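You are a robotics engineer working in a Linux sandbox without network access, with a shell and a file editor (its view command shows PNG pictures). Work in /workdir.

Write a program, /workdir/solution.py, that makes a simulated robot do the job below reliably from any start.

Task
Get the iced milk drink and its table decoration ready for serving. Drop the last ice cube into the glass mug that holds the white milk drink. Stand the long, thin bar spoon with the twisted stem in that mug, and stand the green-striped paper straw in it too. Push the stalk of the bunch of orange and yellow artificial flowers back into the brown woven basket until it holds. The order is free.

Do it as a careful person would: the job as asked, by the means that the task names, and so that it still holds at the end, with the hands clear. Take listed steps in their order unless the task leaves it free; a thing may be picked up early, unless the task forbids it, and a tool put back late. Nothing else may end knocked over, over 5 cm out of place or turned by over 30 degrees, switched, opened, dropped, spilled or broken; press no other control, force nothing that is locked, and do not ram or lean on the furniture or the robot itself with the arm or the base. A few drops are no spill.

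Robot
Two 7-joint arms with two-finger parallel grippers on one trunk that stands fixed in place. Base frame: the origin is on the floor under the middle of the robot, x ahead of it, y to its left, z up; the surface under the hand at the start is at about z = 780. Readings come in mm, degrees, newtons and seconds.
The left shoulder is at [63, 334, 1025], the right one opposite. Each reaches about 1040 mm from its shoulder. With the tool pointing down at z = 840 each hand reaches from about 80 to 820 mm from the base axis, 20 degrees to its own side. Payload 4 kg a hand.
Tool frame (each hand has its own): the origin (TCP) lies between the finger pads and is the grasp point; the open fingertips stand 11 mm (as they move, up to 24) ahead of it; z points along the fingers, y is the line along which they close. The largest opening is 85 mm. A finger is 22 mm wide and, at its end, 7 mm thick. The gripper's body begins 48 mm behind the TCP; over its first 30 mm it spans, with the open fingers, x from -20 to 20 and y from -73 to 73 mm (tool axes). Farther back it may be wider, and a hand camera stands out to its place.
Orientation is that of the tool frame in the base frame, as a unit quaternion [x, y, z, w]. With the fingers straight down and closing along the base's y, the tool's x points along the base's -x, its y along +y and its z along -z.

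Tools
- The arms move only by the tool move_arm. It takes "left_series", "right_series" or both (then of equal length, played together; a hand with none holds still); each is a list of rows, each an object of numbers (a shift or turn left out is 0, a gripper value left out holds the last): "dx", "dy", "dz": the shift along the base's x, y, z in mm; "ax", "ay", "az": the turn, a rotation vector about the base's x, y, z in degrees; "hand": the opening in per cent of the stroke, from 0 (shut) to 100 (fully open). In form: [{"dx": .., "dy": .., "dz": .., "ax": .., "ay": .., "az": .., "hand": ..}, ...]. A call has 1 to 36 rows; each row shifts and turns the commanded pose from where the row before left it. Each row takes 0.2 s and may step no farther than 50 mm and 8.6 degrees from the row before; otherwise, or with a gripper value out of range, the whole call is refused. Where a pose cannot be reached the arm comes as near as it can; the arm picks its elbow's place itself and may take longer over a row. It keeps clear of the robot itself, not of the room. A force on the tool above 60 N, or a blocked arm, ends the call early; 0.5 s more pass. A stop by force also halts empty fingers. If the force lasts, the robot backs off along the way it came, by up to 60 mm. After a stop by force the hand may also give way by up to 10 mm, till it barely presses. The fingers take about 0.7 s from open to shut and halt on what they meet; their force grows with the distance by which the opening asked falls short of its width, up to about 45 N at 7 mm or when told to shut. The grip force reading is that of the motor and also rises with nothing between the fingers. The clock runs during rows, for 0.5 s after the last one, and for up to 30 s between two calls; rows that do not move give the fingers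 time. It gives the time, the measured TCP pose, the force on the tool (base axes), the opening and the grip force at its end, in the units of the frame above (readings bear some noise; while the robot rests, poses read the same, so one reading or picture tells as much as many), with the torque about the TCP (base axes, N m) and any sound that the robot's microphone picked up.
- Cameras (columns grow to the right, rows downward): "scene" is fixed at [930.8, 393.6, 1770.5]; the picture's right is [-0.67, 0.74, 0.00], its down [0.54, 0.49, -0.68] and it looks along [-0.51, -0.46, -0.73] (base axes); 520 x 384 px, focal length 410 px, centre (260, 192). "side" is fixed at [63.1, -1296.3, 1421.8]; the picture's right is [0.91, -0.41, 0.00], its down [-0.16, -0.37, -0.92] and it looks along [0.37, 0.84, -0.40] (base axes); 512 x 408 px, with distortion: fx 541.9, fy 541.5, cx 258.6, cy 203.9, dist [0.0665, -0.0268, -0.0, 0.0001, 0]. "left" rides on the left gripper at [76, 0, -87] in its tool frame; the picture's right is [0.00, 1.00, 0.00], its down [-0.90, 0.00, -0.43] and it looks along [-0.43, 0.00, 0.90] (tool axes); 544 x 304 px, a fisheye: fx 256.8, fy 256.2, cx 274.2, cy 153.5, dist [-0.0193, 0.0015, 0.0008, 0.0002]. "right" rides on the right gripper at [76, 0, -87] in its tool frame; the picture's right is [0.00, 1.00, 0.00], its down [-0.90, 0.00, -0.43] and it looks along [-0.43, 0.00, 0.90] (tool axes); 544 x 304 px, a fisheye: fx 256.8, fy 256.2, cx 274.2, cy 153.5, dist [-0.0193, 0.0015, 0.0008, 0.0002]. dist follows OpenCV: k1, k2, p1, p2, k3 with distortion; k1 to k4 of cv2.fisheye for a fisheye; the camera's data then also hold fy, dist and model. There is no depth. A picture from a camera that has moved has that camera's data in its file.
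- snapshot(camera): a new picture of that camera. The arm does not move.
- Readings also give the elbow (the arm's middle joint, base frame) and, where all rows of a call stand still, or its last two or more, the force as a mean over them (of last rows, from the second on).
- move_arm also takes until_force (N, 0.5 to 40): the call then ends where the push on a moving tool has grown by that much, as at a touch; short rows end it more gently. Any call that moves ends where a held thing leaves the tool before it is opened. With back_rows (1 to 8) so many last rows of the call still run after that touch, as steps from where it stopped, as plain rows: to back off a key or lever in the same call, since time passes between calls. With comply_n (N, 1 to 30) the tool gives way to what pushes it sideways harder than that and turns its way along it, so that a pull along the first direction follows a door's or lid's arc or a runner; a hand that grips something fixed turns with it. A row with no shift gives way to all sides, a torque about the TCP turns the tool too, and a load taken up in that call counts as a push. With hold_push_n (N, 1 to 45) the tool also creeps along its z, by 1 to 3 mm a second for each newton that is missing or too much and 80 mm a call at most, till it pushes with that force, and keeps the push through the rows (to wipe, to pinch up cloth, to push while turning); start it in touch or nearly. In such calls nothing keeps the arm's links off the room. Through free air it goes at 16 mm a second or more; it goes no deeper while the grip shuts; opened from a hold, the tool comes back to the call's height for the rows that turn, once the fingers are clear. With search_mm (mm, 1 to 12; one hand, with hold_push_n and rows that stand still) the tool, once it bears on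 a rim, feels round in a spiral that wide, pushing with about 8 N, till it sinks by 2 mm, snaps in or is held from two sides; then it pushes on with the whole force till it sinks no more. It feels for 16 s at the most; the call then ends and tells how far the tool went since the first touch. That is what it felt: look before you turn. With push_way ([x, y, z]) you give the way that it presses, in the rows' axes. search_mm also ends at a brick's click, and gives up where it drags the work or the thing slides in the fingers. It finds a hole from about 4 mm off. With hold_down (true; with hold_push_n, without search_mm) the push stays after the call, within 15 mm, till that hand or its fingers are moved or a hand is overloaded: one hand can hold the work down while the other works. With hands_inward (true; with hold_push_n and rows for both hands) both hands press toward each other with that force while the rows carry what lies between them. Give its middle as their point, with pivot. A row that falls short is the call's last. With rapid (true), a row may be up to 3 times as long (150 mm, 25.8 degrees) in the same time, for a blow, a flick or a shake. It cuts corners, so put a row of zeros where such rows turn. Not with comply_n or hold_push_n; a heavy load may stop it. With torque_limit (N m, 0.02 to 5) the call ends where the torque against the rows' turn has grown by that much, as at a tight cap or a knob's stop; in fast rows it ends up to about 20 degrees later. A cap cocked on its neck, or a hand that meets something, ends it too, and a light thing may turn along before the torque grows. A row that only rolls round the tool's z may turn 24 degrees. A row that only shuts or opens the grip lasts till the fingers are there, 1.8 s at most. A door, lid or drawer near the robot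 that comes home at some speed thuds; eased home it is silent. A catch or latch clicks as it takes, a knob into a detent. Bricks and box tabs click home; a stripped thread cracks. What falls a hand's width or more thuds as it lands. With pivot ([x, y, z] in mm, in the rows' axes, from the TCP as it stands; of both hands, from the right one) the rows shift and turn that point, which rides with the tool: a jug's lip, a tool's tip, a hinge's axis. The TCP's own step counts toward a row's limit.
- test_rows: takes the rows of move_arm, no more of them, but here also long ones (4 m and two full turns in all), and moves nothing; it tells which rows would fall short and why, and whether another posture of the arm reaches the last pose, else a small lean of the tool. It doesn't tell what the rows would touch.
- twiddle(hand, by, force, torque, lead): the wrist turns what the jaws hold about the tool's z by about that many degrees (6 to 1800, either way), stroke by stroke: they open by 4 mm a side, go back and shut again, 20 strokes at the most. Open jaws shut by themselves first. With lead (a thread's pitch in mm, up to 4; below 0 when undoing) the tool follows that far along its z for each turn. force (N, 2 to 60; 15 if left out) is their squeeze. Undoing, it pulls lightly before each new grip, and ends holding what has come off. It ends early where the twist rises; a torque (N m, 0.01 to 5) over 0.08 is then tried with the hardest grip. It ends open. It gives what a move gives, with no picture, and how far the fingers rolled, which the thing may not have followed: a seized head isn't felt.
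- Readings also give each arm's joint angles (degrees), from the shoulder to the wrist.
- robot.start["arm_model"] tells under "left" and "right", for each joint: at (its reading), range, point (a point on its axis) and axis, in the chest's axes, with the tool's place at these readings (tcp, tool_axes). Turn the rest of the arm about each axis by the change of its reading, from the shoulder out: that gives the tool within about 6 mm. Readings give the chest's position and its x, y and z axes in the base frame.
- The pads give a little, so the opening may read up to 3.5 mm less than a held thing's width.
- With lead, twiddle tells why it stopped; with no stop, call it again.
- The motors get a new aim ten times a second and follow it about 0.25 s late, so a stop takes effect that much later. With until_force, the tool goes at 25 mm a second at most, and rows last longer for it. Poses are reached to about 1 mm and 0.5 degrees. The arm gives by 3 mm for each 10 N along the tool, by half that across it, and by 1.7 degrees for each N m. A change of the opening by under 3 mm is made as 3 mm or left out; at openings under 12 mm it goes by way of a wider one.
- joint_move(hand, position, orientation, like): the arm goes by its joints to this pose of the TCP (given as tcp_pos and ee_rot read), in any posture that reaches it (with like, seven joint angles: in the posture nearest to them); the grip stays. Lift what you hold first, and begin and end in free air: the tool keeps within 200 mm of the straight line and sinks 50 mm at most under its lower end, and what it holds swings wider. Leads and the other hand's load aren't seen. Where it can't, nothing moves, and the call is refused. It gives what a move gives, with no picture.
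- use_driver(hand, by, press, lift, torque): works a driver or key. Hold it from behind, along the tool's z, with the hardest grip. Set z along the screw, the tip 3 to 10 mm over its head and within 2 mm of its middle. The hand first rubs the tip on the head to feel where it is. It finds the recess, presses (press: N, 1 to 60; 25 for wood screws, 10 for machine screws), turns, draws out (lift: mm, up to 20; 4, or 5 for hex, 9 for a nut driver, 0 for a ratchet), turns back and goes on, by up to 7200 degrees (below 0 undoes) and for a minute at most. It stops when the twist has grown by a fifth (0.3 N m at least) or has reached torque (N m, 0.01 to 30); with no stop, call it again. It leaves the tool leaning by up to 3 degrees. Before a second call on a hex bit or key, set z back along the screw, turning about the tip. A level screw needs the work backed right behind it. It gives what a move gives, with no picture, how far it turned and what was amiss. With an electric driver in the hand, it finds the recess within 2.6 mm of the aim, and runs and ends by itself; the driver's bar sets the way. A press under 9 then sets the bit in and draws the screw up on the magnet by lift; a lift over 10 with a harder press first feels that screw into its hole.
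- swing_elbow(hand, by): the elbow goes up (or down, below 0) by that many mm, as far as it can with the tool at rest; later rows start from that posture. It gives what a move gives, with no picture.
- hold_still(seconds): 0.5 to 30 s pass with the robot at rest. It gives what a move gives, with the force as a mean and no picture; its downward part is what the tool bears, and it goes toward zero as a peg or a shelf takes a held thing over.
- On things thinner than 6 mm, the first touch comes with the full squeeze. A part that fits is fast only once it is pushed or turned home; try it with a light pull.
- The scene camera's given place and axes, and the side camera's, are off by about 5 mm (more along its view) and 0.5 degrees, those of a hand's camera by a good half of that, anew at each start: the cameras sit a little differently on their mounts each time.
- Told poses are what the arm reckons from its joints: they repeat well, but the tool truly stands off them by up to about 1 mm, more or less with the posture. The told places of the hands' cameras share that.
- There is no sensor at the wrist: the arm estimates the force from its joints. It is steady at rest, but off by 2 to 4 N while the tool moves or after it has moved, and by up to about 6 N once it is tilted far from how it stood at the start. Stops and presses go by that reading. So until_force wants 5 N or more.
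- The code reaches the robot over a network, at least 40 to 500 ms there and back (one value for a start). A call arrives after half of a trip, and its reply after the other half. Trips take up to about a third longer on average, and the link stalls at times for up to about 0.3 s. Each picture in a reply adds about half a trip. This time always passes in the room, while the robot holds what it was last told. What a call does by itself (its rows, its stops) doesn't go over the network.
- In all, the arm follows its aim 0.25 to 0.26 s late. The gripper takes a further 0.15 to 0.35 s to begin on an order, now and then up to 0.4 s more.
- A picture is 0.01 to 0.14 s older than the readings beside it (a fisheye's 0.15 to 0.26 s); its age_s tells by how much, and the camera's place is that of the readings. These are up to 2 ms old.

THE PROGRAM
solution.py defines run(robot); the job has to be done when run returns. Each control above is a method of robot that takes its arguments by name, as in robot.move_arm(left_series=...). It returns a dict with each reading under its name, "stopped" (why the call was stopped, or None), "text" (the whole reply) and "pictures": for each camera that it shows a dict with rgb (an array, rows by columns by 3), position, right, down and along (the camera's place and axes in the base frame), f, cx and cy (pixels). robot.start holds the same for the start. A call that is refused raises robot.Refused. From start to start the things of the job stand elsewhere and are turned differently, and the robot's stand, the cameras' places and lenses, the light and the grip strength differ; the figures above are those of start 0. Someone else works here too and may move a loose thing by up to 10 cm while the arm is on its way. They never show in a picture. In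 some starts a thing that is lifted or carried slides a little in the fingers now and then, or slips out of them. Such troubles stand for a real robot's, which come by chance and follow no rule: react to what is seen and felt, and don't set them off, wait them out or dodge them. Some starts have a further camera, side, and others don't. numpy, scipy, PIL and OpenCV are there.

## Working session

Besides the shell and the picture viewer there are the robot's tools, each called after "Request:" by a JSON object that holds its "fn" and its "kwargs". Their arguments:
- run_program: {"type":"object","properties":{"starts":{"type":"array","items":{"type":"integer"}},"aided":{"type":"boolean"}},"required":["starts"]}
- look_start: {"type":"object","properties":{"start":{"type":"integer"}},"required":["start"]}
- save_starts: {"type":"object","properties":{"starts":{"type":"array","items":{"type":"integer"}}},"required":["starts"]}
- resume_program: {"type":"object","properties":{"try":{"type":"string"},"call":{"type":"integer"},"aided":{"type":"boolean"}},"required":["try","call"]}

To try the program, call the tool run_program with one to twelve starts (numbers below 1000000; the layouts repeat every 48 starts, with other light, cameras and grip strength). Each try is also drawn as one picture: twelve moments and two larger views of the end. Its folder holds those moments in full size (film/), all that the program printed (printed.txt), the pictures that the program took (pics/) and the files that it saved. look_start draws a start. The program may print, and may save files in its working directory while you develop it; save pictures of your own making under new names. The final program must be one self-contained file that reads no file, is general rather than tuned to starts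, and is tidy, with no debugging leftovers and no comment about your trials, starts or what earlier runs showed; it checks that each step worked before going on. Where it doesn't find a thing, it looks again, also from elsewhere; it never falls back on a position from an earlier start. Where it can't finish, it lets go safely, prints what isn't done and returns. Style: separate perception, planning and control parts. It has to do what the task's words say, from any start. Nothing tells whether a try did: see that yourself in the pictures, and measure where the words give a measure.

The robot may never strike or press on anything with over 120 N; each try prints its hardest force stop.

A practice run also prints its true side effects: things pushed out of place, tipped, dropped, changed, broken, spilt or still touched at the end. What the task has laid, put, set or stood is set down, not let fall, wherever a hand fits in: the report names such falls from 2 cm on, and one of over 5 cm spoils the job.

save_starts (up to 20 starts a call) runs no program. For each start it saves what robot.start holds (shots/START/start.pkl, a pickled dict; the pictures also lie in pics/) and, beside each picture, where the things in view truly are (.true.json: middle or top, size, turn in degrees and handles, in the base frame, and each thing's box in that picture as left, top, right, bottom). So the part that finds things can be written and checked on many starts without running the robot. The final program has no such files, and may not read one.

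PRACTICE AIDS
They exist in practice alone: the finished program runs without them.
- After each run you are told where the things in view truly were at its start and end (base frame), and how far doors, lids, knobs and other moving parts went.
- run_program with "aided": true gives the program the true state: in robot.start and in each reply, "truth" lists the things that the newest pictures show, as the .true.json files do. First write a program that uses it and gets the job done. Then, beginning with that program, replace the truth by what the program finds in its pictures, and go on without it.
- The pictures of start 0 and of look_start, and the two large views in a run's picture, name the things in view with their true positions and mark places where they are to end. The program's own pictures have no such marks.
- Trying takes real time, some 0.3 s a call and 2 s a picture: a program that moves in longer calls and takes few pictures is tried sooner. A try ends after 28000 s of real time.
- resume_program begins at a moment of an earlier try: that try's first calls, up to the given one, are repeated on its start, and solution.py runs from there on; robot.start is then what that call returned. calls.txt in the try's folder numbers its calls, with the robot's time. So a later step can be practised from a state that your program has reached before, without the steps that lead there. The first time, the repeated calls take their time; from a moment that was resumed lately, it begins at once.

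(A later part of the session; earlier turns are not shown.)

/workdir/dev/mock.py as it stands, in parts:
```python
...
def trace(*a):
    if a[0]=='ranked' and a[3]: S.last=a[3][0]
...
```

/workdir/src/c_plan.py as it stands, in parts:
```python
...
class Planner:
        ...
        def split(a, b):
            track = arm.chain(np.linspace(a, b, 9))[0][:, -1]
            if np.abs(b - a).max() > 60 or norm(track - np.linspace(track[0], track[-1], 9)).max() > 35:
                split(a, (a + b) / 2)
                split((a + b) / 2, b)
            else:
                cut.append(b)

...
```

```bash
cd /workdir; cat > dev/strawgrip.py <<'E'
import sys,re,glob
for d in sorted(glob.glob('/workdir/runs/'+sys.argv[1])):
    T=open(d+'/trace.txt').read().split('\n'); on=0; s=''
    for l in T:
        if re.search(r'view \d+ \w+ at straw',l): on=1; n=0; s+=' <'; hand=l.split()[2]; seq=[]; aft=[]
        elif on and 'shut straw' in l: on=2; s+=f'{len(seq)} tries: '+' '.join(seq[-4:])+' |'
        elif on and ('TROUBLE' in l or 'bottom straw' in l):
            if on==1: s+=f'{len(seq)} tries FAILED'
            else: s+=' '+' '.join(aft[:1])+' .. min %.1f'%min([float(a.split('/')[1]) for a in aft if float(a.split('/')[0])<9])+' .. '+[a for a in aft if float(a.split('/')[0])<9][-1]
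            on=0; s+='>'
        elif on and (' '+hand+' ') in l and (m:=re.search(r' w ([\d.]+) ([\d.]+)',l)):
            if on==1 and float(m[1])<9: seq.append(m[1]+'/'+m[2])
            if on==2: aft.append(m[1]+'/'+m[2])
    print(d[14:],s)
E
python3 dev/strawgrip.py '05[1-5]*'
```

```text
051_start100  <12 tries: 5.9/0.0 5.9/0.0 6.4/0.1 5.3/3.7 | 5.3/3.9 .. min 3.1 .. 5.3/3.7>
051_start102  <14 tries FAILED> <3 tries: 5.9/0.1 6.5/0.1 5.6/3.9 | 5.3/3.6 .. min 3.6 .. 5.3/4.5>
051_start104  <8 tries: 6.1/0.0 6.1/0.0 6.4/0.1 5.1/3.9 | 5.1/3.9 .. min 3.9 .. 5.1/4.3>
051_start105  <12 tries: 5.9/0.1 5.9/0.1 6.3/0.0 5.3/3.6 | 5.3/3.6 .. min 3.6 .. 5.3/4.1>
051_start106  <10 tries: 5.9/0.1 5.9/0.0 5.9/0.0 5.2/4.7 | 5.2/5.0 .. min 4.4 .. 5.2/4.9>
051_start107  <14 tries FAILED> <14 tries: 6.0/0.1 6.0/0.2 6.0/0.1 5.3/6.7 | 5.3/6.5 .. min 5.9 .. 5.3/6.4>
051_start108  <13 tries: 6.1/0.0 6.1/0.1 6.5/0.0 5.1/4.1 | 5.1/3.4 .. min 3.4 .. 5.1/3.9>
051_start143  <7 tries: 6.1/0.1 6.1/0.1 6.4/0.0 5.8/3.6 | 5.1/4.1 .. min 3.0 .. 5.1/4.1>
052_start106  <3 tries: 5.9/0.1 6.5/0.0 5.2/3.8 | 5.2/3.7 .. min 3.2 .. 5.2/3.2>
052_start107  <10 tries: 5.5/0.5 6.0/0.5 6.0/0.1 5.3/5.8 | 5.3/6.2 .. min 5.8 .. 5.3/6.1>
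053_start104  <3 tries: 6.1/2.2 7.2/1.6 5.1/4.9 | 5.1/4.6 .. min 4.6 .. 5.1/5.5>
053_start105  <12 tries: 5.9/0.1 5.9/0.0 6.3/0.1 5.3/3.9 | 5.3/3.4 .. min 3.4 .. 5.3/4.6>
053_start113  <7 tries: 5.5/0.4 5.5/0.4 5.5/0.0 5.2/6.8 | 5.2/7.6 .. min 6.2 .. 5.2/6.2>
053_start114  <17 tries: 5.9/0.0 5.9/0.1 6.3/0.0 5.2/4.9 | 5.2/4.5 .. min 4.2 .. 5.2/4.4>
053_start115  <3 tries: 5.9/0.0 6.3/0.2 5.6/3.6 | 5.2/3.2 .. min 3.0 .. 5.2/3.8>
053_start116  <7 tries: 5.5/1.0 5.5/0.3 5.5/0.1 5.3/8.0 | 5.3/8.1 .. min 7.7 .. 5.3/7.9>
053_start117  <12 tries: 6.0/0.0 6.0/0.1 6.4/0.1 5.6/3.9 | 5.6/2.6 .. min 2.2 .. 5.6/3.5>
053_start118  <21 tries: 5.6/1.2 5.6/0.5 5.6/0.1 5.3/6.0 | 5.3/6.6 .. min 6.2 .. 5.3/7.1>
053_start120  <5 tries: 6.0/0.1 6.0/0.1 6.4/0.1 5.3/4.1 | 5.3/3.4 .. min 3.4 .. 5.3/4.1>
053_start131  <1 tries: 5.5/4.4 | 5.5/4.6 .. min 3.4 .. 5.5/4.2>
054_start104  <8 tries: 6.1/0.0 6.1/0.2 6.4/0.0 5.1/5.3 | 5.1/5.4 .. min 4.6 .. 5.1/4.9>
054_start112  <10 tries: 6.0/0.0 6.0/0.1 6.5/0.0 5.2/3.9 | 5.2/3.3 .. min 3.3 .. 5.2/3.7>
054_start115  <3 tries: 5.9/0.1 6.3/0.0 5.6/4.3 | 5.2/3.5 .. min 3.5 .. 5.2/3.8>
054_start116  <2 tries: 6.0/0.0 5.3/7.1 | 5.3/8.0 .. min 6.8 .. 5.3/7.4>
054_start119  <6 tries: 6.0/0.4 6.0/0.0 6.5/0.1 5.3/4.3 | 5.3/4.7 .. min 3.8 .. 5.3/5.2>
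054_start121  <11 tries: 6.0/0.0 6.0/0.1 6.0/0.0 5.2/4.8 | 5.2/4.8 .. min 4.4 .. 5.2/4.7>
054_start122  <20 tries: 6.0/0.0 6.0/0.2 6.0/0.1 5.2/6.3 | 5.2/5.9 .. min 5.6 .. 5.2/5.9>
054_start123  <1 tries: 6.0/4.2 | 6.0/4.6 .. min 3.9 .. 5.6/4.0>
055_start124  <14 tries: 5.9/0.1 5.9/0.0 6.2/0.5 5.1/5.0 | 5.1/4.9 .. min 4.6 .. 5.1/4.9>
055_start125  <6 tries: 6.1/0.0 6.1/0.1 6.5/0.0 5.3/4.5 | 5.3/4.6 .. min 3.9 .. 5.3/4.3>
055_start126  <7 tries: 5.9/0.2 5.9/0.1 6.3/0.0 5.5/3.5 | 5.2/3.9 .. min 2.7 .. 5.2/2.9>
055_start127  <7 tries: 5.9/0.0 5.9/0.1 6.4/0.0 5.6/3.5 | 5.6/3.1 .. min 2.7 .. 5.6/3.1>
055_start128  <24 tries: 5.7/0.8 5.7/0.1 5.7/0.6 5.3/5.4 | 5.3/6.1 .. min 5.6 .. 5.3/6.7>
055_start129  <3 tries: 6.1/0.0 5.7/0.3 5.2/7.9 | 5.7/0.5 .. min 0.5 .. 5.7/0.5> <4 tries: 5.7/2.6 5.7/0.0 5.7/0.1 5.2/6.0 | 5.2/6.4 .. min 5.8 .. 5.2/5.9>
055_start130  <24 tries FAILED> <8 tries: 5.7/0.0 5.7/0.1 6.0/0.4 5.1/7.9 | 5.1/7.4 .. min 6.8 .. 5.1/7.5>
055_start132  <11 tries: 6.1/0.0 6.1/0.1 6.4/0.1 5.1/3.5 | 5.1/4.1 .. min 3.1 .. 5.1/3.3>
055_start133  <13 tries: 6.0/0.3 6.0/0.1 6.5/0.1 5.2/4.6 | 5.2/4.6 .. min 4.3 .. 5.2/4.7>
055_start134  <9 tries: 6.0/0.0 6.0/0.0 6.4/0.0 5.2/4.5 | 5.2/4.3 .. min 4.1 .. 5.2/4.1>
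055_start135  <2 tries: 6.4/0.1 5.2/4.4 | 5.2/4.6 .. min 3.6 .. 5.2/4.2>
055_start136  <11 tries: 5.9/0.1 5.9/0.0 6.5/0.0 5.2/3.8 | 5.2/3.7 .. min 3.2 .. 5.2/4.1>
```

```bash
cd /workdir; ls; ls src dev; wc -l src/*.py; cat dev/b.sh
```

```text
dev
pics
runs
shots
solution.py
src
start0
tmp
dev:
b.sh
base0.py
bdata.py
bfit.py
brief.sh
bshow.py
btrain.py
cam.py
crown.py
devtools.py
e1.py
e10.py
e11.py
e12.py
e13.py
e14.py
e15.py
e16.py
e17.py
e18.py
e19.py
e2.py
e20.py
e3.py
e4.py
e5.py
e6.py
e7.py
e8.py
e9.py
ed.py
ev.py
evall.sh
evb.py
evh.py
evheld.py
evs.py
evst.py
evtilt.py
evtilt2.py
feet.py
fl.py
hull.py
hull2.py
kin.py
lay.py
load.py
mock.py
mockall.sh
mont.py
replan.py
scan.py
seg.sh
showlog.py
strawgrip.py
strawseq.py
summ.py
t1.py
t10.py
t2.py
t3.py
t4.py
t5.py
t6.py
t7.py
t8.py
t9.py
tips.py
tr.py
why.py

src:
a_head.py
b_see.py
b_t.py
b_z.py
c_plan.py
c_task.py
d_control.py
e_job.py
  145 src/a_head.py
  212 src/b_see.py
  295 src/b_t.py
  149 src/b_z.py
  256 src/c_plan.py
  204 src/c_task.py
  146 src/d_control.py
  520 src/e_job.py
 1927 total
#!/bin/bash
# dev/b.sh aided | dev | final
cd /workdir
case $1 in
 aided) (cat src/*.py dev/devtools.py; echo; echo "find=true_find") > solution.py;;
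 dev) cat src/*.py dev/devtools.py > solution.py;;
esac
```

```bash
cd /workdir; cat src/a_head.py src/c_task.py
```

```text
"""Serve the iced milk drink: ice cube, straw and bar spoon into the mug, flowers into the basket.

Lengths are in mm, angles in degrees, forces in N; places are in the robot's base frame.
The file has four parts: geometry, perception, planning and control, followed by the job itself.
"""
import itertools
import math
from contextlib import contextmanager, suppress
from dataclasses import dataclass, field
from functools import cached_property, partial

import cv2
import numpy as np
from scipy import ndimage, optimize
from scipy.spatial.transform import Rotation

TABLE = 780.0
UP = np.array([0.0, 0.0, 1.0])
NOTHING = np.zeros((0, 4))
HANDS = ("left", "right")
CAMERA_AT = np.array([76.0, 0.0, -87.0])
CAMERA_PITCH = 25.5

ICE_SIDE, ICE_HEIGHT = 25.0, 22.0
BOWL_RADIUS, BOWL_RIM, BOWL_FLOOR = 65.0, TABLE + 36, TABLE + 5
MUG_RADIUS, MUG_RIM, MUG_FLOOR = 44.0, TABLE + 132, TABLE + 11
MILK_RADIUS, MILK_LEVEL = 36.5, TABLE + 65
BASKET_RADIUS, BASKET_RIM, FOAM_LEVEL, HOLE_RADIUS = 42.0, TABLE + 93, TABLE + 62, 5.0
STICK_LENGTH, STICK_LEVEL = {"straw": 197.0, "spoon": 290.0}, TABLE + 3
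STRAW_WIDTH = 6.0
STALK_RADIUS, STALK_LENGTH, STALK_HOLD = 4.25, 50.0, 39.0


class Trouble(Exception):
    """A step did not work out; the message says what was seen or felt."""


class Unreachable(Trouble):
    """An arm cannot get to any of the poses offered to it."""


class Missing(Trouble):
    """A thing is not found anywhere on the table."""


def other_hand(hand):
    return HANDS[1 - HANDS.index(hand)]


# ======================================================================================
# Geometry
# ======================================================================================

def unit(v):
    v = np.asarray(v, float)
    return v / np.linalg.norm(v, axis=-1, keepdims=True)


def norm(v):
    return np.linalg.norm(v, axis=-1)


def heading(azimuth, rise=0.0):
    """Unit vector with this compass direction and this angle above the horizontal."""
    a, e = math.radians(azimuth), math.radians(rise)
    return np.array([math.cos(a) * math.cos(e), math.sin(a) * math.cos(e), math.sin(e)])


def azimuth_of(v):
    return math.degrees(math.atan2(v[1], v[0]))


def angle_between(a, b):
    return math.degrees(math.acos(np.clip(unit(a) @ unit(b), -1, 1)))


def at_height(p, z):
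    return np.array([p[0], p[1], z])


def turn(axis, degrees):
    return Rotation.from_rotvec(unit(axis) * degrees, degrees=True).as_matrix()


def swing(a, b):
    """The least rotation that takes direction a to direction b."""
    return Rotation.align_vectors([b], [a])[0].as_matrix()


def frame(z, x):
    """Rotation matrix with this z axis, and its x axis as near to x as it can be."""
    z, x = unit(z), np.asarray(x, float)
    x = unit(x - z * (x @ z))
    return np.column_stack([x, np.cross(z, x), z])


@dataclass
class Pose:
    p: np.ndarray
    R: np.ndarray = field(default_factory=lambda: np.eye(3))

    @staticmethod
    def placing(local, point, R):
        """The pose with orientation R that puts a point given in tool axes at a place in the room."""
        return Pose(np.asarray(point, float) - R @ np.asarray(local, float), R)

    @staticmethod
    def looking(eye, target, top):
        """The pose that puts the hand camera at eye, aimed at target, the picture's top toward top."""
        return Pose.placing(CAMERA_AT, eye, frame(target - eye, top) @ turn([0, 1, 0], CAMERA_PITCH))

    def to_room(self, local):
        return np.asarray(local, float) @ self.R.T + self.p

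    def to_tool(self, point):
        return (np.asarray(point, float) - self.p) @ self.R

    def __mul__(self, local):
        return Pose(self.to_room(local.p), self.R @ local.R)

    def __getitem__(self, index):
        """One or some of many poses that are kept as stacks."""
        return Pose(self.p[index], self.R[index])

    def inverse(self):
        return Pose(-self.p @ self.R, self.R.T)

    @property
    def z(self):
        return self.R[:, 2]

    def shifted(self, by):
        return Pose(self.p + by, self.R)

    def turned(self, R, about):
        return Pose(about + R @ (self.p - about), R @ self.R)

    def steps_to(self, goal, shift, angle):
        """Evenly spaced poses after this one up to goal, no farther apart than shift and angle."""
        vector = Rotation.from_matrix(goal.R @ self.R.T).as_rotvec()
        count = max(1, math.ceil(norm(goal.p - self.p) / shift), math.ceil(math.degrees(norm(vector)) / angle))
        return [Pose(self.p + (goal.p - self.p) * t, Rotation.from_rotvec(vector * t).as_matrix() @ self.R)
                for t in np.arange(1, count + 1) / count]


@dataclass
class Hold:
    """How a part is taken: the opening on the way in, the widths that tell it is held, its depth along the fingers,
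    and whether a look from close by improves the aim (blooms right before the lens do not)."""
    opening: float
    widths: tuple
    depth: float
    look_closely: bool = True


HOLDS = {"ice": Hold(38, (18, 36), 14), "bunch": Hold(22, (5, 12), 19, False), "crown": Hold(46, (15, 41), 17),
         "spoon": Hold(28, (2, 9), 21.3), "straw": Hold(28, (3.5, 8), 21.3)}
STICK_HOLD = {"straw": 168.0, "spoon": 212.0}
STALK_SLANT, STALK_LEAN, STALK_RAISED = 15.0, 10.0, 4.0
LIFT = 200.0


def side_of(hand):
    return 1 if hand == "left" else -1


def shape_of(name, pose):
    """Balls that cover a thing."""
    if name == "mug":
        body = [[0, 0, -depth, 53 - depth / 9] for depth in (35, 60, 85, 110)] + [[72, 0, -35, 24], [72, 0, -70, 24]]
        balls = np.vstack([body, ring_balls(33, -8, 18)])
    elif name == "basket":
        balls = np.vstack([ring_balls(25, -5, 30), ring_balls(39, 21, 14)])
    elif name == "bunch":
        balls = BLOOMS + [0, 0, 0, 3]
    elif name in STICK_LENGTH:
        balls = rod_balls([0, 0, 0], [0, 0, STICK_LENGTH[name]], 8)
        balls[:, 3] += stands(pose) * balls[:, 2] / 20
    else:
        balls = np.array([[0, 0, 0, 15]], float)
    return carried(balls, pose)


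def rest_poses(hand):
    place = np.array([330, 500 * side_of(hand), TABLE + 370])
    return [(0, [Pose(place, frame(-UP, heading(azimuth)))]) for azimuth in range(0, 360, 90)]


def survey_poses(hand):
    """Poses from which one hand's camera sees its half of the table, each turned another way."""
    side = side_of(hand)
    spots = [(430, 380, 450, 75), (760, 260, 450, 0), (430, 160, 450, -75), (450, 290, 310, 180)]
    eyes = [(np.array([x, y * side, TABLE + height]), heading(top * side)) for x, y, height, top in spots]
    return [Pose.looking(eye, eye - UP, top) for eye, top in eyes]


def search_spots(last_seen):
    """Where to look for a thing: where it was last, then all over the table, the nearest spots first."""
    spots = list(Sheet(WORKTOP[0] + 130, WORKTOP[1] - 200, 220).at(TABLE).reshape(-1, 3))
    if last_seen is None:
        return spots
    return [at_height(last_seen, TABLE)] + sorted(spots, key=lambda spot: norm(spot - last_seen))


def watch_poses(target, azimuths, rises, distance, rolls=(0, 90, 180, 270)):
    """Options that aim a hand's camera at the target; the first of the rises is the best."""
    options = []
    for azimuth, rise, roll in itertools.product(azimuths, rises, rolls):
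        out = heading(azimuth, rise)
        pose = Pose.looking(target + out * distance, target, turn(out, roll) @ heading(azimuth, rise + 90))
        options.append((abs(rise - rises[0]), [pose]))
    return options


def shunning(options, missed):
    """The options, made dearer the more they hold the hand like one of the poses in which it has missed."""
    def likeness(a, b):
        return max(0, 1 - math.degrees(Rotation.from_matrix(a.R.T @ b.R).magnitude()) / 30)

    return [(cost + 60 * sum(likeness(poses[0], miss) for miss in missed), poses) for cost, poses in options]


def ice_grasps(ice):
    """Options (hover, near, grip, raised, hover) that take the cube by two faces, best by those away from the bowl's
    wall, and with a hand that does not lean far over that wall."""
    options = []
    for quarter, tilt, top in itertools.product(range(4), (0, 12, 24, 34, 45, 56), (1, -1)):
        azimuth = azimuth_of(ice.R[:, 0]) + 90 * quarter
        R = frame(heading(azimuth, tilt - 90), top * heading(azimuth))
        grip = Pose.placing([0, 0, HOLDS["ice"].depth], ice.p + UP * (3 + tilt / 12), R)
        near = grip.shifted(-grip.z * 60)
        hover = near.shifted(UP * 135)
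        cost = tilt + 150 * (quarter % 2) + (quarter > 0) * 15 * max(0, tilt - 34)
        options.append((cost, [hover, near, grip, grip.shifted(UP * 45), hover]))
    return options


def ice_drops(held, mug):
    """Options (hover, release) that hold the cube a little below the mug's rim."""
    options = []
    for azimuth, tilt in itertools.product(range(0, 360, 30), (0, 8, -8)):
        R = frame(heading(azimuth, tilt - 90), heading(azimuth))
        options.append((2 * abs(tilt), [Pose.placing(held.p, mug.p + UP * height, R) for height in (85, -25)]))
    return options


def reversed_stick(name, stick):
    return Pose(stick.to_room([0, 0, STICK_LENGTH[name]]), stick.R * [1, -1, -1])


def stick_grasps(name, stick):
    """Options (hover, near, grip, lifted) that pinch a lying stick near its upper end."""
    options = []
    for end in [stick] + ([reversed_stick(name, stick)] if name == "straw" else []):
        spot = end.to_room([0, 0, STICK_HOLD[name]])
        for top, tilt, roll in itertools.product((1, -1), (0, 10, -10), (0, 5, -5, 10, -10)):
            R = frame(-UP, top * end.z) @ turn([0, 1, 0], tilt) @ turn([1, 0, 0], roll)
            grip = Pose.placing([0, 0, HOLDS[name].depth], spot + UP * (abs(tilt) / 6 + roll ** 2 / 60), R)
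            options.append((35 * (1 - top) + 12 * abs(tilt) + 10 * abs(roll),
                            [grip.shifted(UP * height) for height in (LIFT, 55, 0, LIFT)]))
    return options


def leaning(held, azimuth, lean):
    """The tool's orientation that lets a held rod lean so far to azimuth, away from the hand."""
    return frame(heading(azimuth, 90 - lean), heading(azimuth)) @ frame(held.z, UP).T


def stick_entries(name, held, shoulder, mug, neighbour):
    """Options (hover, in the mouth, on the bottom, back, away) that stand a held stick in the mug, leaning away from
    the hand. The spoon goes in the middle; the straw goes beside it and leans the same way, so they do not cross."""
    lean, behind, asides = {"spoon": (22, 22, (0,)), "straw": (17, 15, (20, -20))}[name]
    best = azimuth_of(neighbour.z) if neighbour else azimuth_of(mug.p - shoulder) + 45
    options = []
    for extra, aside in itertools.product(range(-96, 97, 12), asides):
        spots = [(-5, 0.8 * aside, 45), (3 - behind, aside, -60), (-behind, aside, MUG_FLOOR + 1 - MUG_RIM)]
        feet = Pose(mug.p, turn(UP, best + extra)).to_room(spots)
        poses = [Pose.placing(held.p, foot, leaning(held, best + extra, lean)) for foot in feet]
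        back = poses[-1].shifted(-poses[-1].z * 75)
        options.append((abs(extra) * (3 if neighbour else 1), poses + [back, Pose(at_height(back.p, TABLE + 340), back.R)]))
    return options


def stalk_grasps(bunch):
    """Options (hover, near, grip, lifted) that take the stalk crosswise, with the camera toward the blooms: best
    where the hand is clear of them, and the camera sees past them to the stalk's tip."""
    options, balls = [], hand_balls(HOLDS["bunch"].opening)
    for around in range(-180, 180, 10):
        out = heading(around)
        R = frame(-turn(np.cross(out, UP), STALK_SLANT) @ out, UP)
        grip = Pose.placing([0, 0, HOLDS["bunch"].depth], UP * STALK_HOLD, R)
        near = grip.shifted(43 * out - 25 * UP)
        hand = clearance(carried(balls, grip), BLOOMS)
        sight = clearance(rod_balls(grip.to_room(CAMERA_AT), out * 10, 0), BLOOMS)
        grip, near = bunch * grip, bunch * near
        if grip.z[2] < -0.15 and (grip.to_room(balls[:, :3])[:, 2] - balls[:, 3]).min() > TABLE + 2:
            cost = 12 * max(0, 5 - hand) + 20 * np.clip(10 - sight, 0, 5) + 20 * (1 + grip.z[2])
            options.append((cost, [near.shifted(UP * 160), near, grip, grip.shifted(UP * LIFT)]))
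    return options


def stalk_entry(hole, held, azimuth, ahead, height, lean=STALK_LEAN):
    """The pose that holds the stalk, leaning to azimuth, with its tip so far ahead of and above the hole."""
    return Pose.placing(held.p, hole + heading(azimuth) * ahead + UP * height, leaning(held, azimuth, lean))


def stalk_exit(pose):
    """The way (back, away) of a hand that has let go of the stalk: out from under the blooms, then up."""
    back = pose.shifted(-pose.z * 130 + UP * 10)
    return [back, back.shifted(UP * 140)]


def stalk_entries(held, shoulder, basket):
    """Options (hover, close, in, raised, back, away) that bring the stalk to the basket, leaning away from the arm."""
    toward, options = azimuth_of(basket.p - shoulder), []
    for extra in range(-45, 46, 5):
        spots = ((-20, 125), (8, 24), (3, -10), (3, -5.5, STALK_RAISED))
        poses = [stalk_entry(basket.p, held, toward + extra, *spot) for spot in spots]
        options.append((3 * abs(extra + 20 * np.sign(shoulder[1])), poses + stalk_exit(poses[-1])))
    return options


def crown_grasps(bunch):
    """Options (hover, near, pinch) that take the topmost berry ball of a bunch that stands: best from above, and with
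    the fingers closing across the row of high blooms in which it stands."""
    row, options = bunch.R @ heading(CROWN_ROW), []
    for azimuth, pitch in itertools.product(range(-180, 180, 12), (88, 70, 55, 45, 36)):
        R = frame(heading(azimuth, -pitch), heading(azimuth, 90 - pitch))
        pinch = Pose.placing([-3 * R[2, 0], 0, HOLDS["crown"].depth], bunch.to_room(CROWN), R)
        askew = max(0, abs(angle_between(R[:, 1], row) - 90) - 25)
        options.append(((88 - pitch) / 2 + 1.2 * askew,
                        [pinch.shifted(-pinch.z * 90 + UP * 25), pinch.shifted(-pinch.z * 50), pinch]))
    return options


def put_backs(name, origin, held):
    """Options (hover, slant, down, back, away) that set a held thing down where it was taken from. They come in
    slantwise from its far end, so that the table turns it back if it has swung down between the pads."""
    middle, options = middle_of(name, origin), []
    for yaw in range(-180, 180, 30) if name == "bunch" else (0,):
        down = (origin.turned(turn(UP, yaw), middle) * held.inverse()).shifted(UP)
        far = 0.6 * at_height(middle - down.p, 0)
        back = down.shifted(-down.z * 60 - 0.7 * far)
        if down.z[2] < -0.1:
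            options.append((abs(yaw), [down.shifted(UP * LIFT + far), down.shifted(UP * 55 + far), down, back,
                                       back.shifted(UP * 140)]))
    return options
```

```bash
cd /workdir; cat src/e_job.py
```

```text
@dataclass
class Burden:
    """A thing in a hand: its name, the way it is held, its pose in the hand now and when the fingers shut on it."""
    name: str
    hold: Hold
    pose: Pose
    first_pose: Pose
    first_view: View = None


def is_slight(change, point, limit):
    """Whether a change of pose shifts a point by less than the limit, and turns it little."""
    return norm(change.to_room(point) - point) < limit and Rotation.from_matrix(change.R).magnitude() < math.radians(15)


class Worker:
    """Knows where the things are and which hand holds what; looks for things, takes them up and sets them down."""

    def __init__(self, robot):
        self.bot = Robot(robot)
        self.places = {}
        self.last_seen = {}
        self.origins = {}
        self.burdens = {}
        self.misses = {hand: [] for hand in HANDS}

    def travel(self, hand, options, target=None, extra=NOTHING):
        """Takes the hand to the first pose of the best option; the later poses may come close to the target."""
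        shapes = {name: shape_of(name, pose) for name, pose in self.places.items()}
        shape = shapes.pop(target, NOTHING)
        loads = {h: shape_of(b.name, b.pose) for h, b in self.burdens.items() if b.name not in self.places}
        return self.bot.travel(hand, options, np.vstack([extra, *shapes.values()]), shape, loads)

    def rest(self, hand):
        options = rest_poses(hand)
        if norm(self.bot.pose(hand).p - options[0][1][0].p) > 20:
            self.travel(hand, options)

    def survey(self):
        """Looks over the whole table with both hands' cameras, calibrates these and notes what they show."""
        for hand in HANDS:
            self.bot.grip(hand, Robot.STROKE)
            self.rest(hand)
        views = {hand: [] for hand in HANDS}
        for hand in HANDS:
            for pose in survey_poses(hand):
                with suppress(Unreachable):
                    self.travel(hand, [(0, [pose])])
                    views[hand].append(self.bot.view(hand, "survey"))
            self.rest(hand)
            calibrate(views[hand])
        for name in FINDERS:
            self.note(name, views["left"] + views["right"])

    def note(self, name, views, around=None):
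        """Looks for a thing in the views, where it was or else around a spot, and notes and gives its pose."""
        expected = self.places.get(name)
        self.forget(name)
        found = FINDERS[name](views, middle_of(name, expected) if expected else around, expected)
        judged(name, views, found)  # DEV
        if found:
            self.places[name] = found
        return found

    def forget(self, name):
        if name in self.places:
            self.last_seen[name] = middle_of(name, self.places.pop(name))

    def look(self, hand, name, tag=""):
        """Finds a thing anew from where the hand is; gives how it has moved since."""
        before = self.places[name]
        if not self.note(name, [self.bot.view(hand, tag + " " + name)]):
            raise Trouble(f"the {name} is not seen where it was")
        return self.places[name] * before.inverse()

    def views_of(self, spot, distance, rises=(70, 80, 60)):
        """Two views of a spot from different sides, by the empty hand that is nearest to it."""
        hand = min(HANDS, key=lambda h: (h in self.burdens, norm(spot - self.bot.planner.arms[h].shoulder)))
        self.rest(other_hand(hand))
        self.bot.grip(hand, Robot.STROKE)
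        views, azimuths = [], np.arange(0, 360, 45) + self.bot.planner.random.uniform(0, 45)
        with suppress(Unreachable):
            for _ in range(2):
                self.travel(hand, watch_poses(spot, azimuths, rises, distance))
                views.append(self.bot.view(hand, "inspect"))
                azimuths = azimuth_of(views[0].eye.p - spot) + np.arange(90, 271, 30)
        return views

    def whereabouts(self, name):
        """The pose of a thing; if that is not known, the table is searched for it."""
        for spot in search_spots(self.last_seen.get(name)):
            if name not in self.places:
                views = self.views_of(spot + UP * 90, 300)
                if views:
                    self.note(name, views, spot)
        if name not in self.places:
            raise Missing(f"the {name} is nowhere to be seen")
        return self.places[name]

    def approach(self, hand, name, options_for, opening=None):
        """Takes the hand to the first pose of an option, following the thing, and gives the option's poses."""
        for _ in range(4):
            options = shunning(options_for(self.whereabouts(name)), self.misses[hand])
            if opening:
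                self.bot.grip(hand, opening)
            poses = self.travel(hand, options, name)
            change = self.look(hand, name, "hover")
            if is_slight(change, poses[-1].p, 20):
                return [change * pose for pose in poses]
        raise Trouble(f"the {name} does not stay in one place")

    def seize(self, hand, name, hold, options_for):
        """Shuts the fingers on a thing and gives the pose in which they did, and those that follow it; else the hand
        backs out again."""
        bot = self.bot
        hover, near, grip, *onward = self.approach(hand, name, options_for, hold.opening)
        way_out = [hover]
        try:
            bot.move(hand, hover)
            bot.move(hand, near, step=10, until_force=12)
            before, change = self.places[name], self.look(hand, name, "near")
            if not is_slight(change, grip.p, 12):
                raise Trouble(f"the {name} has been moved")
            if hold.look_closely:
                near, grip, *onward = (change * pose for pose in (near, grip, *onward))
            else:
                self.places[name] = before
            way_out = [near, hover]
            bot.move(hand, near)
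            if bot.feel(hand, grip, step=5, until_force=12) and norm(bot.pose(hand).p - grip.p) > 3:
                raise Trouble(f"the fingers meet something on their way to the {name}")
            bot.view(hand, "at " + name)  # DEV
            if name == "straw":
                bot.grip_gently(hand, STRAW_WIDTH)
            else:
                bot.grip(hand, 0)
            if not bot.holds(hand, hold):
                raise Trouble(f"the fingers stand at {bot.width(hand):.0f} mm and do not hold the {name}")
        except Trouble:
            self.misses[hand].append(grip)
            bot.grip(hand, hold.opening)
            bot.leave(hand, *way_out)
            raise
        self.misses[hand].clear()
        return grip, onward

    def pick(self, hand, name, options_for):
        """Takes a thing up, unless the hand has it already."""
        if hand not in self.burdens:
            self.whereabouts(name)
            self.rest(other_hand(hand))
            grip, lift = self.seize(hand, name, HOLDS[name], options_for)
            origin = self.places.pop(name)
            if name == "straw" and origin.to_tool(grip.p)[2] < STICK_LENGTH[name] / 2:
                origin = reversed_stick(name, origin)
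            self.origins[name], held = origin, grip.inverse() * origin
            self.burdens[hand] = Burden(name, HOLDS[name], held, held, self.bot.view(hand, "shut " + name))
            self.bot.leave(hand, *lift, step=12)
            self.bot.view(hand, "up " + name)  # DEV
        self.make_sure(hand)

    def make_sure(self, hand):
        if not self.bot.holds(hand, self.burdens[hand].hold):
            raise Trouble(f"the {self.burdens[hand].name} has slipped out of the {hand} hand")

    def let_go(self, hand, opening):
        burden = self.burdens.pop(hand)
        self.last_seen[burden.name] = middle_of(burden.name, self.bot.pose(hand) * burden.pose)
        self.bot.grip(hand, opening)

    def take_stock(self):
        """Finds out which hand has lost what it held."""
        self.bot.settle()
        for hand, burden in list(self.burdens.items()):
            if not self.bot.holds(hand, burden.hold):
                self.let_go(hand, burden.hold.opening)

    def put_back(self):
        """Sets what the hands hold down where it was taken from, or else on whatever is below them."""
        bot = self.bot
        for hand, burden in list(self.burdens.items()):
            try:
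                self.rest(other_hand(hand))
                poses = self.travel(hand, put_backs(burden.name, self.origins[burden.name], burden.first_pose))
                way_down, way_out = poses[1:3], poses[3:]
            except Unreachable:
                here = bot.aim[hand]
                way_down, way_out = [Pose(at_height(here.p, TABLE + 25), here.R)], [here]
            with bot.venture(hand, *way_out):
                bot.feel(hand, *way_down, step=6, until_force=12)
                bot.view(hand, "put back")  # DEV
                self.let_go(hand, max(burden.hold.opening, bot.width(hand) + 12))


# ======================================================================================
# The job
# ======================================================================================

class Job(Worker):
    """Carries out the four steps, checks each, and tries again where one has failed."""

    ATTEMPTS = 7
    STEPS = {"ice": "drop the ice cube into the mug", "bunch": "push the flowers into the basket",
             "spoon": "stand the bar spoon in the mug", "straw": "stand the straw in the mug"}

    def __init__(self, robot):
        super().__init__(robot)
        self.done = set()
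        self.pressed_home = False

    def run(self):
        try:
            self.survey()
            for name in self.STEPS:
                self.carry_out(name)
            for hand in HANDS:
                self.rest(hand)
        except Trouble as trouble:
            print(f"Giving up: {trouble}")
        undone = [text for name, text in self.STEPS.items() if name not in self.done]
        print("Not done: " + "; ".join(undone) if undone else "The drink and its decoration are ready.")

    def carry_out(self, name):
        """Tries a step till its thing is seen where it belongs. The hands are empty afterwards."""
        step = {"ice": self.serve_ice, "bunch": self.plant_bunch}.get(name, partial(self.stand_stick, name))
        hands = HANDS if name == "bunch" else HANDS[::-1]
        try:
            for _ in range(self.ATTEMPTS):
                if isinstance(self.attempt(name, step, *hands), Unreachable):
                    self.put_back()
                    hands = hands[::-1]
                self.attempt(name, self.check, name)
                if name in self.done:
                    return
        except Missing as missing:
            print(f"{name}: {missing}")
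        self.put_back()

    def attempt(self, name, action, *arguments):
        """Gives the trouble that the action has run into, if any."""
        try:
            action(*arguments)
        except Missing:
            raise
        except Trouble as trouble:
            print(f"{name}: {trouble}")
            trace("TROUBLE", trouble)  # DEV
            self.take_stock()
            return trouble
        return None

    def check(self, name):
        """Once a thing has left the hands and is not known to lie on the table, looks whether it is in its place."""
        place = self.places.get(name)
        if self.burdens or (place and (name == "ice" or not stands(place))):
            return
        if name == "bunch":
            if place and self.is_in_basket():
                self.done.add(name)
        elif name in self.last_seen and norm((self.last_seen[name] - self.whereabouts("mug").p)[:2]) < 200:
            if any(self.is_in_mug(name) for _ in range(2)):
                self.done.add(name)
            else:
                self.forget(name)

    def inspect_mug(self, distance=330):
        """Finds the mug anew, and the sticks that have been stood in it; gives the views that show them."""
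        views = self.views_of(self.whereabouts("mug").p, distance)
        if not (views and self.note("mug", views)):
            raise Trouble("the mug is not seen where it was")
        for name in self.done.intersection(STICK_LENGTH):
            self.note_standing(name, views)
        return views

    def note_standing(self, name, views):
        found = standing_stick(name, views, self.places["mug"], self.places.get(name))
        judged(name, views, found)  # DEV
        if found:
            self.places[name] = found
        return found

    def is_in_mug(self, name):
        if name == "ice":
            return floating_ice(self.inspect_mug(240), self.places["mug"])
        return self.note_standing(name, self.inspect_mug())

    def is_in_basket(self):
        """Whether the bunch has been pressed home, and stands upright and deep in the foam."""
        views = self.views_of(self.places["bunch"].to_room(BUNCH_MIDDLE), 280, (55, 65, 75))
        bunch = views and self.note("bunch", views)
        return bunch and self.pressed_home and bunch.p[2] < FOAM_LEVEL - 30 and angle_between(bunch.z, UP) < 10

    # The ice cube ---------------------------------------------------------------------------

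    def serve_ice(self, hand, idle):
        bot = self.bot
        self.pick(hand, "ice", ice_grasps)
        self.whereabouts("mug")
        self.rest(idle)
        hover, release = self.approach(hand, "mug", partial(ice_drops, self.burdens[hand].pose))
        with bot.venture(hand, hover):
            bot.move(hand, hover)
            bot.move(hand, release, step=5, until_force=8)
            bot.view(hand, "release ice")  # DEV
            self.let_go(hand, bot.width(hand) + 9)

    # The spoon and the straw ----------------------------------------------------------------

    def stand_stick(self, name, hand, watcher):
        """One hand holds the stick over the mug; the other one's camera tells how the two stand to each other."""
        bot = self.bot
        self.pick(hand, name, partial(stick_grasps, name))
        hover, mouth, bottom, back, away = self.aim_stick(hand, watcher)
        try:
            bot.move(hand, hover, step=15)
            bot.move(hand, mouth, step=5, until_force=6)
            self.confirm_mug(bot.view(watcher, "mouth " + name))
            bot.feel(hand, bottom, step=5, until_force=5)
            self.make_sure(hand)
            if bot.pose(hand).p[2] > bottom.p[2] + 30:
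                raise Trouble(f"the {name} is stopped above the mug's bottom")
        except Trouble:
            bot.leave(hand, hover)
            raise
        bot.view(watcher, "bottom " + name)  # DEV
        self.places[name] = bot.pose(hand) * self.burdens[hand].pose
        self.let_go(hand, 40)
        bot.view(watcher, "released " + name)  # DEV
        bot.leave(hand, back, away)
        bot.view(watcher, "left " + name)  # DEV

    def aim_stick(self, hand, watcher):
        """Brings the held stick over the mug and finds how it sits in the fingers; gives the poses that stand it."""
        bot, burden = self.bot, self.burdens[hand]
        for _ in range(3):
            if "mug" not in self.places:
                self.inspect_mug()
            mug, held, shoulder = self.places["mug"], burden.pose, bot.planner.arms[hand].shoulder
            neighbour = self.places["spoon"] if "spoon" in self.done else None
            self.rest(watcher)
            poses = self.travel(hand, stick_entries(burden.name, held, shoulder, mug, neighbour), "mug")
            seen = self.watch_stick(hand, watcher, poses)
            self.make_sure(hand)
            if not seen:
                self.put_back()
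                raise Trouble(f"the {burden.name} is not seen in the {hand} hand")
            burden.pose = bot.pose(hand).inverse() * seen
            if angle_between(burden.pose.z, held.z) < 8:
                return [(pose * held * burden.pose.inverse()).shifted(self.places["mug"].p - mug.p) for pose in poses]
        raise Trouble(f"the {burden.name} keeps turning between the fingers")

    def watch_stick(self, hand, watcher, poses):
        """Looks at the mug and the held stick from the side, clear of the hand's poses; gives the stick's pose."""
        bot, burden = self.bot, self.burdens[hand]
        swept = np.vstack([carried(hand_balls(burden.hold.opening) + [0, 0, 0, 15], pose) for pose in poses])
        bot.grip(watcher, Robot.STROKE)
        for sides, rises in (((90, 75, 105), (45, 35, 55)), ((55, 125), (55, 45, 35)), ((70, 110), (30, 40, 60))):
            azimuths = [azimuth_of(poses[0].z) + sign * side for sign in (1, -1) for side in sides]
            options = watch_poses(self.places["mug"].p + UP * 50, azimuths, rises, 320, (0, 90, 270))
            with suppress(Unreachable):
                self.travel(watcher, options, extra=swept)
                view = bot.view(watcher, "watch " + burden.name)
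                self.confirm_mug(view)
                seen = held_stick(burden.name, view, bot.pose(hand) * burden.pose, STICK_HOLD[burden.name])
                judged(burden.name, [view], seen)  # DEV
                if seen:
                    return seen
        return None

    def confirm_mug(self, view):
        before = self.places["mug"]
        if not self.note("mug", [view]) or norm(self.places["mug"].p - before.p) > 15:
            self.forget("mug")
            raise Trouble("the mug is not seen where it was")

    # The bunch ------------------------------------------------------------------------------

    def plant_bunch(self, holder, presser):
        """One hand sets the stalk's tip into the hole. Its fingers cannot follow the stalk past the basket's rim,
        so the other hand takes the bunch over at the top and presses it home."""
        bot = self.bot
        self.put_back()
        bunch = self.whereabouts("bunch")
        if stands(bunch):
            self.places["bunch"] = bunch.turned(swing(bunch.z, UP), middle_of("bunch", bunch))
            self.rest(holder)
            self.take_crown(presser)
            self.press_home(presser)
            return
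        self.pick(holder, "bunch", stalk_grasps)
        self.follow_hold(holder, bot.view(holder, "held bunch"))
        hover, hole = self.aim_stalk(holder, presser)
        try:
            self.thread_stalk(holder, hole)
            self.take_crown(presser)
        except Trouble:
            self.forget("bunch")
            self.rest(presser)
            bot.leave(holder, bot.aim[holder].shifted(UP * 30), hover)
            raise
        self.let_go(holder, HOLDS["bunch"].opening)
        back, away = stalk_exit(bot.aim[holder])
        bot.leave(holder, back)
        bot.view(holder, "backed")  # DEV
        with bot.venture(holder, away):
            self.press_home(presser)

    def follow_hold(self, hand, view):
        """Notes how far the bunch has slid between the pads since they shut."""
        self.make_sure(hand)
        burden = self.burdens[hand]
        first, now = (bunch_in_hand(v, burden.first_pose) for v in (burden.first_view, view))
        change = first and now and now * first.inverse()
        trace("followed", change and (np.round(change.to_room(burden.first_pose.p) - burden.first_pose.p, 1), np.round(Rotation.from_matrix(change.R).as_rotvec(degrees=True))), best_fit.fits[0][0])  # DEV
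        if not (change and is_slight(change, burden.first_pose.p, 7)):
            raise Trouble("the bunch has turned between the fingers")
        burden.pose = change * burden.first_pose

    def peek_at_hole(self, hand, expected):
        """Looks for the hole between the fingers that hold the bunch; a step aside may bring it into view."""
        start = self.bot.aim[hand]
        for aside in (0, 5, -5):
            self.bot.move(hand, start.shifted(start.R[:, 1] * aside))
            view = self.bot.view(hand, "hover hole")
            self.follow_hold(hand, view)
            hole = hole_in_slit(view, expected)
            judged("basket", [view], hole)  # DEV
            if hole:
                return hole
        return None

    def aim_stalk(self, hand, helper):
        """Brings the stalk over the basket; gives the hand's pose there and the hole's."""
        shoulder, inspected = self.bot.planner.arms[hand].shoulder, False
        for _ in range(4):
            basket = self.whereabouts("basket")
            self.rest(helper)
            hover = self.travel(hand, stalk_entries(self.burdens[hand].pose, shoulder, basket), "basket")[0]
            hole = self.peek_at_hole(hand, basket)
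            if hole or inspected:
                return hover, hole or basket
            found = self.note("basket", self.views_of(basket.p, 300))
            inspected = found and norm(found.p - basket.p) < 8
        raise Trouble("the basket does not stay in one place")

    def thread_stalk(self, hand, hole):
        """Sets the leaning stalk's tip on the near edge of the hole and slides it forward, so that it drops in.
        If it does not, it slides back, as it has dragged the light basket along, and starts from another spot."""
        bot, burden = self.bot, self.burdens[hand]
        azimuth = azimuth_of(bot.aim[hand].z)

        def entry(ahead, height, lean=STALK_LEAN):
            return stalk_entry(hole.p, burden.pose, azimuth, ahead, height, lean)

        bot.move(hand, entry(0, 45), step=15)
        for start in (-3.5, 1, -8, 5.5, -12.5):
            bot.move(hand, entry(8, 24), step=8, until_force=10)
            hole = self.places["basket"] = self.peek_at_hole(hand, hole) or hole
            bot.move(hand, entry(start, 6), step=6)
            bot.move(hand, entry(start, -4), step=2)
            bot.move(hand, entry(start + 7, -4), step=1)
            bot.move(hand, entry(start + 6, -9), step=2)
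            bot.view(hand, "entered")  # DEV
            bot.settle()
            trace("short", round(bot.pose(hand).p[2] - bot.aim[hand].p[2], 1), bot.reading["left_wrist_force"])  # DEV
            if bot.pose(hand).p[2] < bot.aim[hand].p[2] + 3.5:
                bot.move(hand, entry(start + 6, -5.5, STALK_RAISED), step=3)
                bot.view(hand, "handover")  # DEV
                self.places["bunch"] = bot.pose(hand) * burden.pose
                return
            bot.move(hand, entry(start + 6, -4), entry(start, -4), entry(start, 8), step=2)
        raise Trouble("the stalk does not find the hole")

    def take_crown(self, hand):
        """Pinches the topmost berry ball of the bunch whose stalk is in the hole."""
        bunch = self.places["bunch"]
        for tries_left in (3, 2, 1, 0):
            try:
                pinch, _ = self.seize(hand, "bunch", HOLDS["crown"], crown_grasps)
            except Trouble as trouble:
                if not tries_left or isinstance(trouble, Unreachable):
                    raise
                print(f"bunch: {trouble}")
                self.places["bunch"] = bunch
            else:
                self.bot.view(hand, "shut crown")  # DEV
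                held = pinch.inverse() * self.places.pop("bunch")
                self.burdens[hand] = Burden("bunch", HOLDS["crown"], held, held)
                return

    def press_home(self, hand):
        """Sets the bunch upright, lets the stalk slide down the hole and presses till it snaps in."""
        bot, held = self.bot, self.burdens[hand].pose
        bunch = bot.aim[hand] * held
        upright = bot.aim[hand].turned(swing(bunch.z, UP), bunch.p)
        home = upright.shifted(UP * (FOAM_LEVEL - 40 - bunch.p[2]))
        if not bot.feel(hand, upright, step=5):
            bot.feel(hand, home.shifted(-UP * 10), step=5, until_force=8)
        trace("slid to", round(bot.pose(hand).p[2] - home.p[2], 1))  # DEV
        if bot.holds(hand, HOLDS["crown"]) and bot.pose(hand).p[2] > home.p[2] + 22:
            bot.leave(hand, upright.shifted(UP * 140))
            raise Trouble("the stalk does not slide down the hole")
        for _ in range(7):
            self.pressed_home = "snap" in bot.sounds or bot.push(hand) > 48
            if self.pressed_home or not bot.holds(hand, HOLDS["crown"]):
                break
            bot.feel(hand, bot.aim[hand].shifted(-UP * 10), step=3)
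        trace("pressed to", round(bot.pose(hand).p[2] - home.p[2], 1), self.pressed_home, bot.push(hand))  # DEV
        bot.leave(hand, bot.pose(hand).shifted(UP), step=10)
        self.places["bunch"] = home * held
        self.let_go(hand, max(bot.width(hand), 20) + 14)
        back = bot.aim[hand].shifted(-bot.aim[hand].z * 60)
        bot.leave(hand, back, back.shifted(UP * 80), step=10)


def run(robot):
    try:  # DEV
        Job(robot).run()
    finally:  # DEV
        save_log()  # DEV
```

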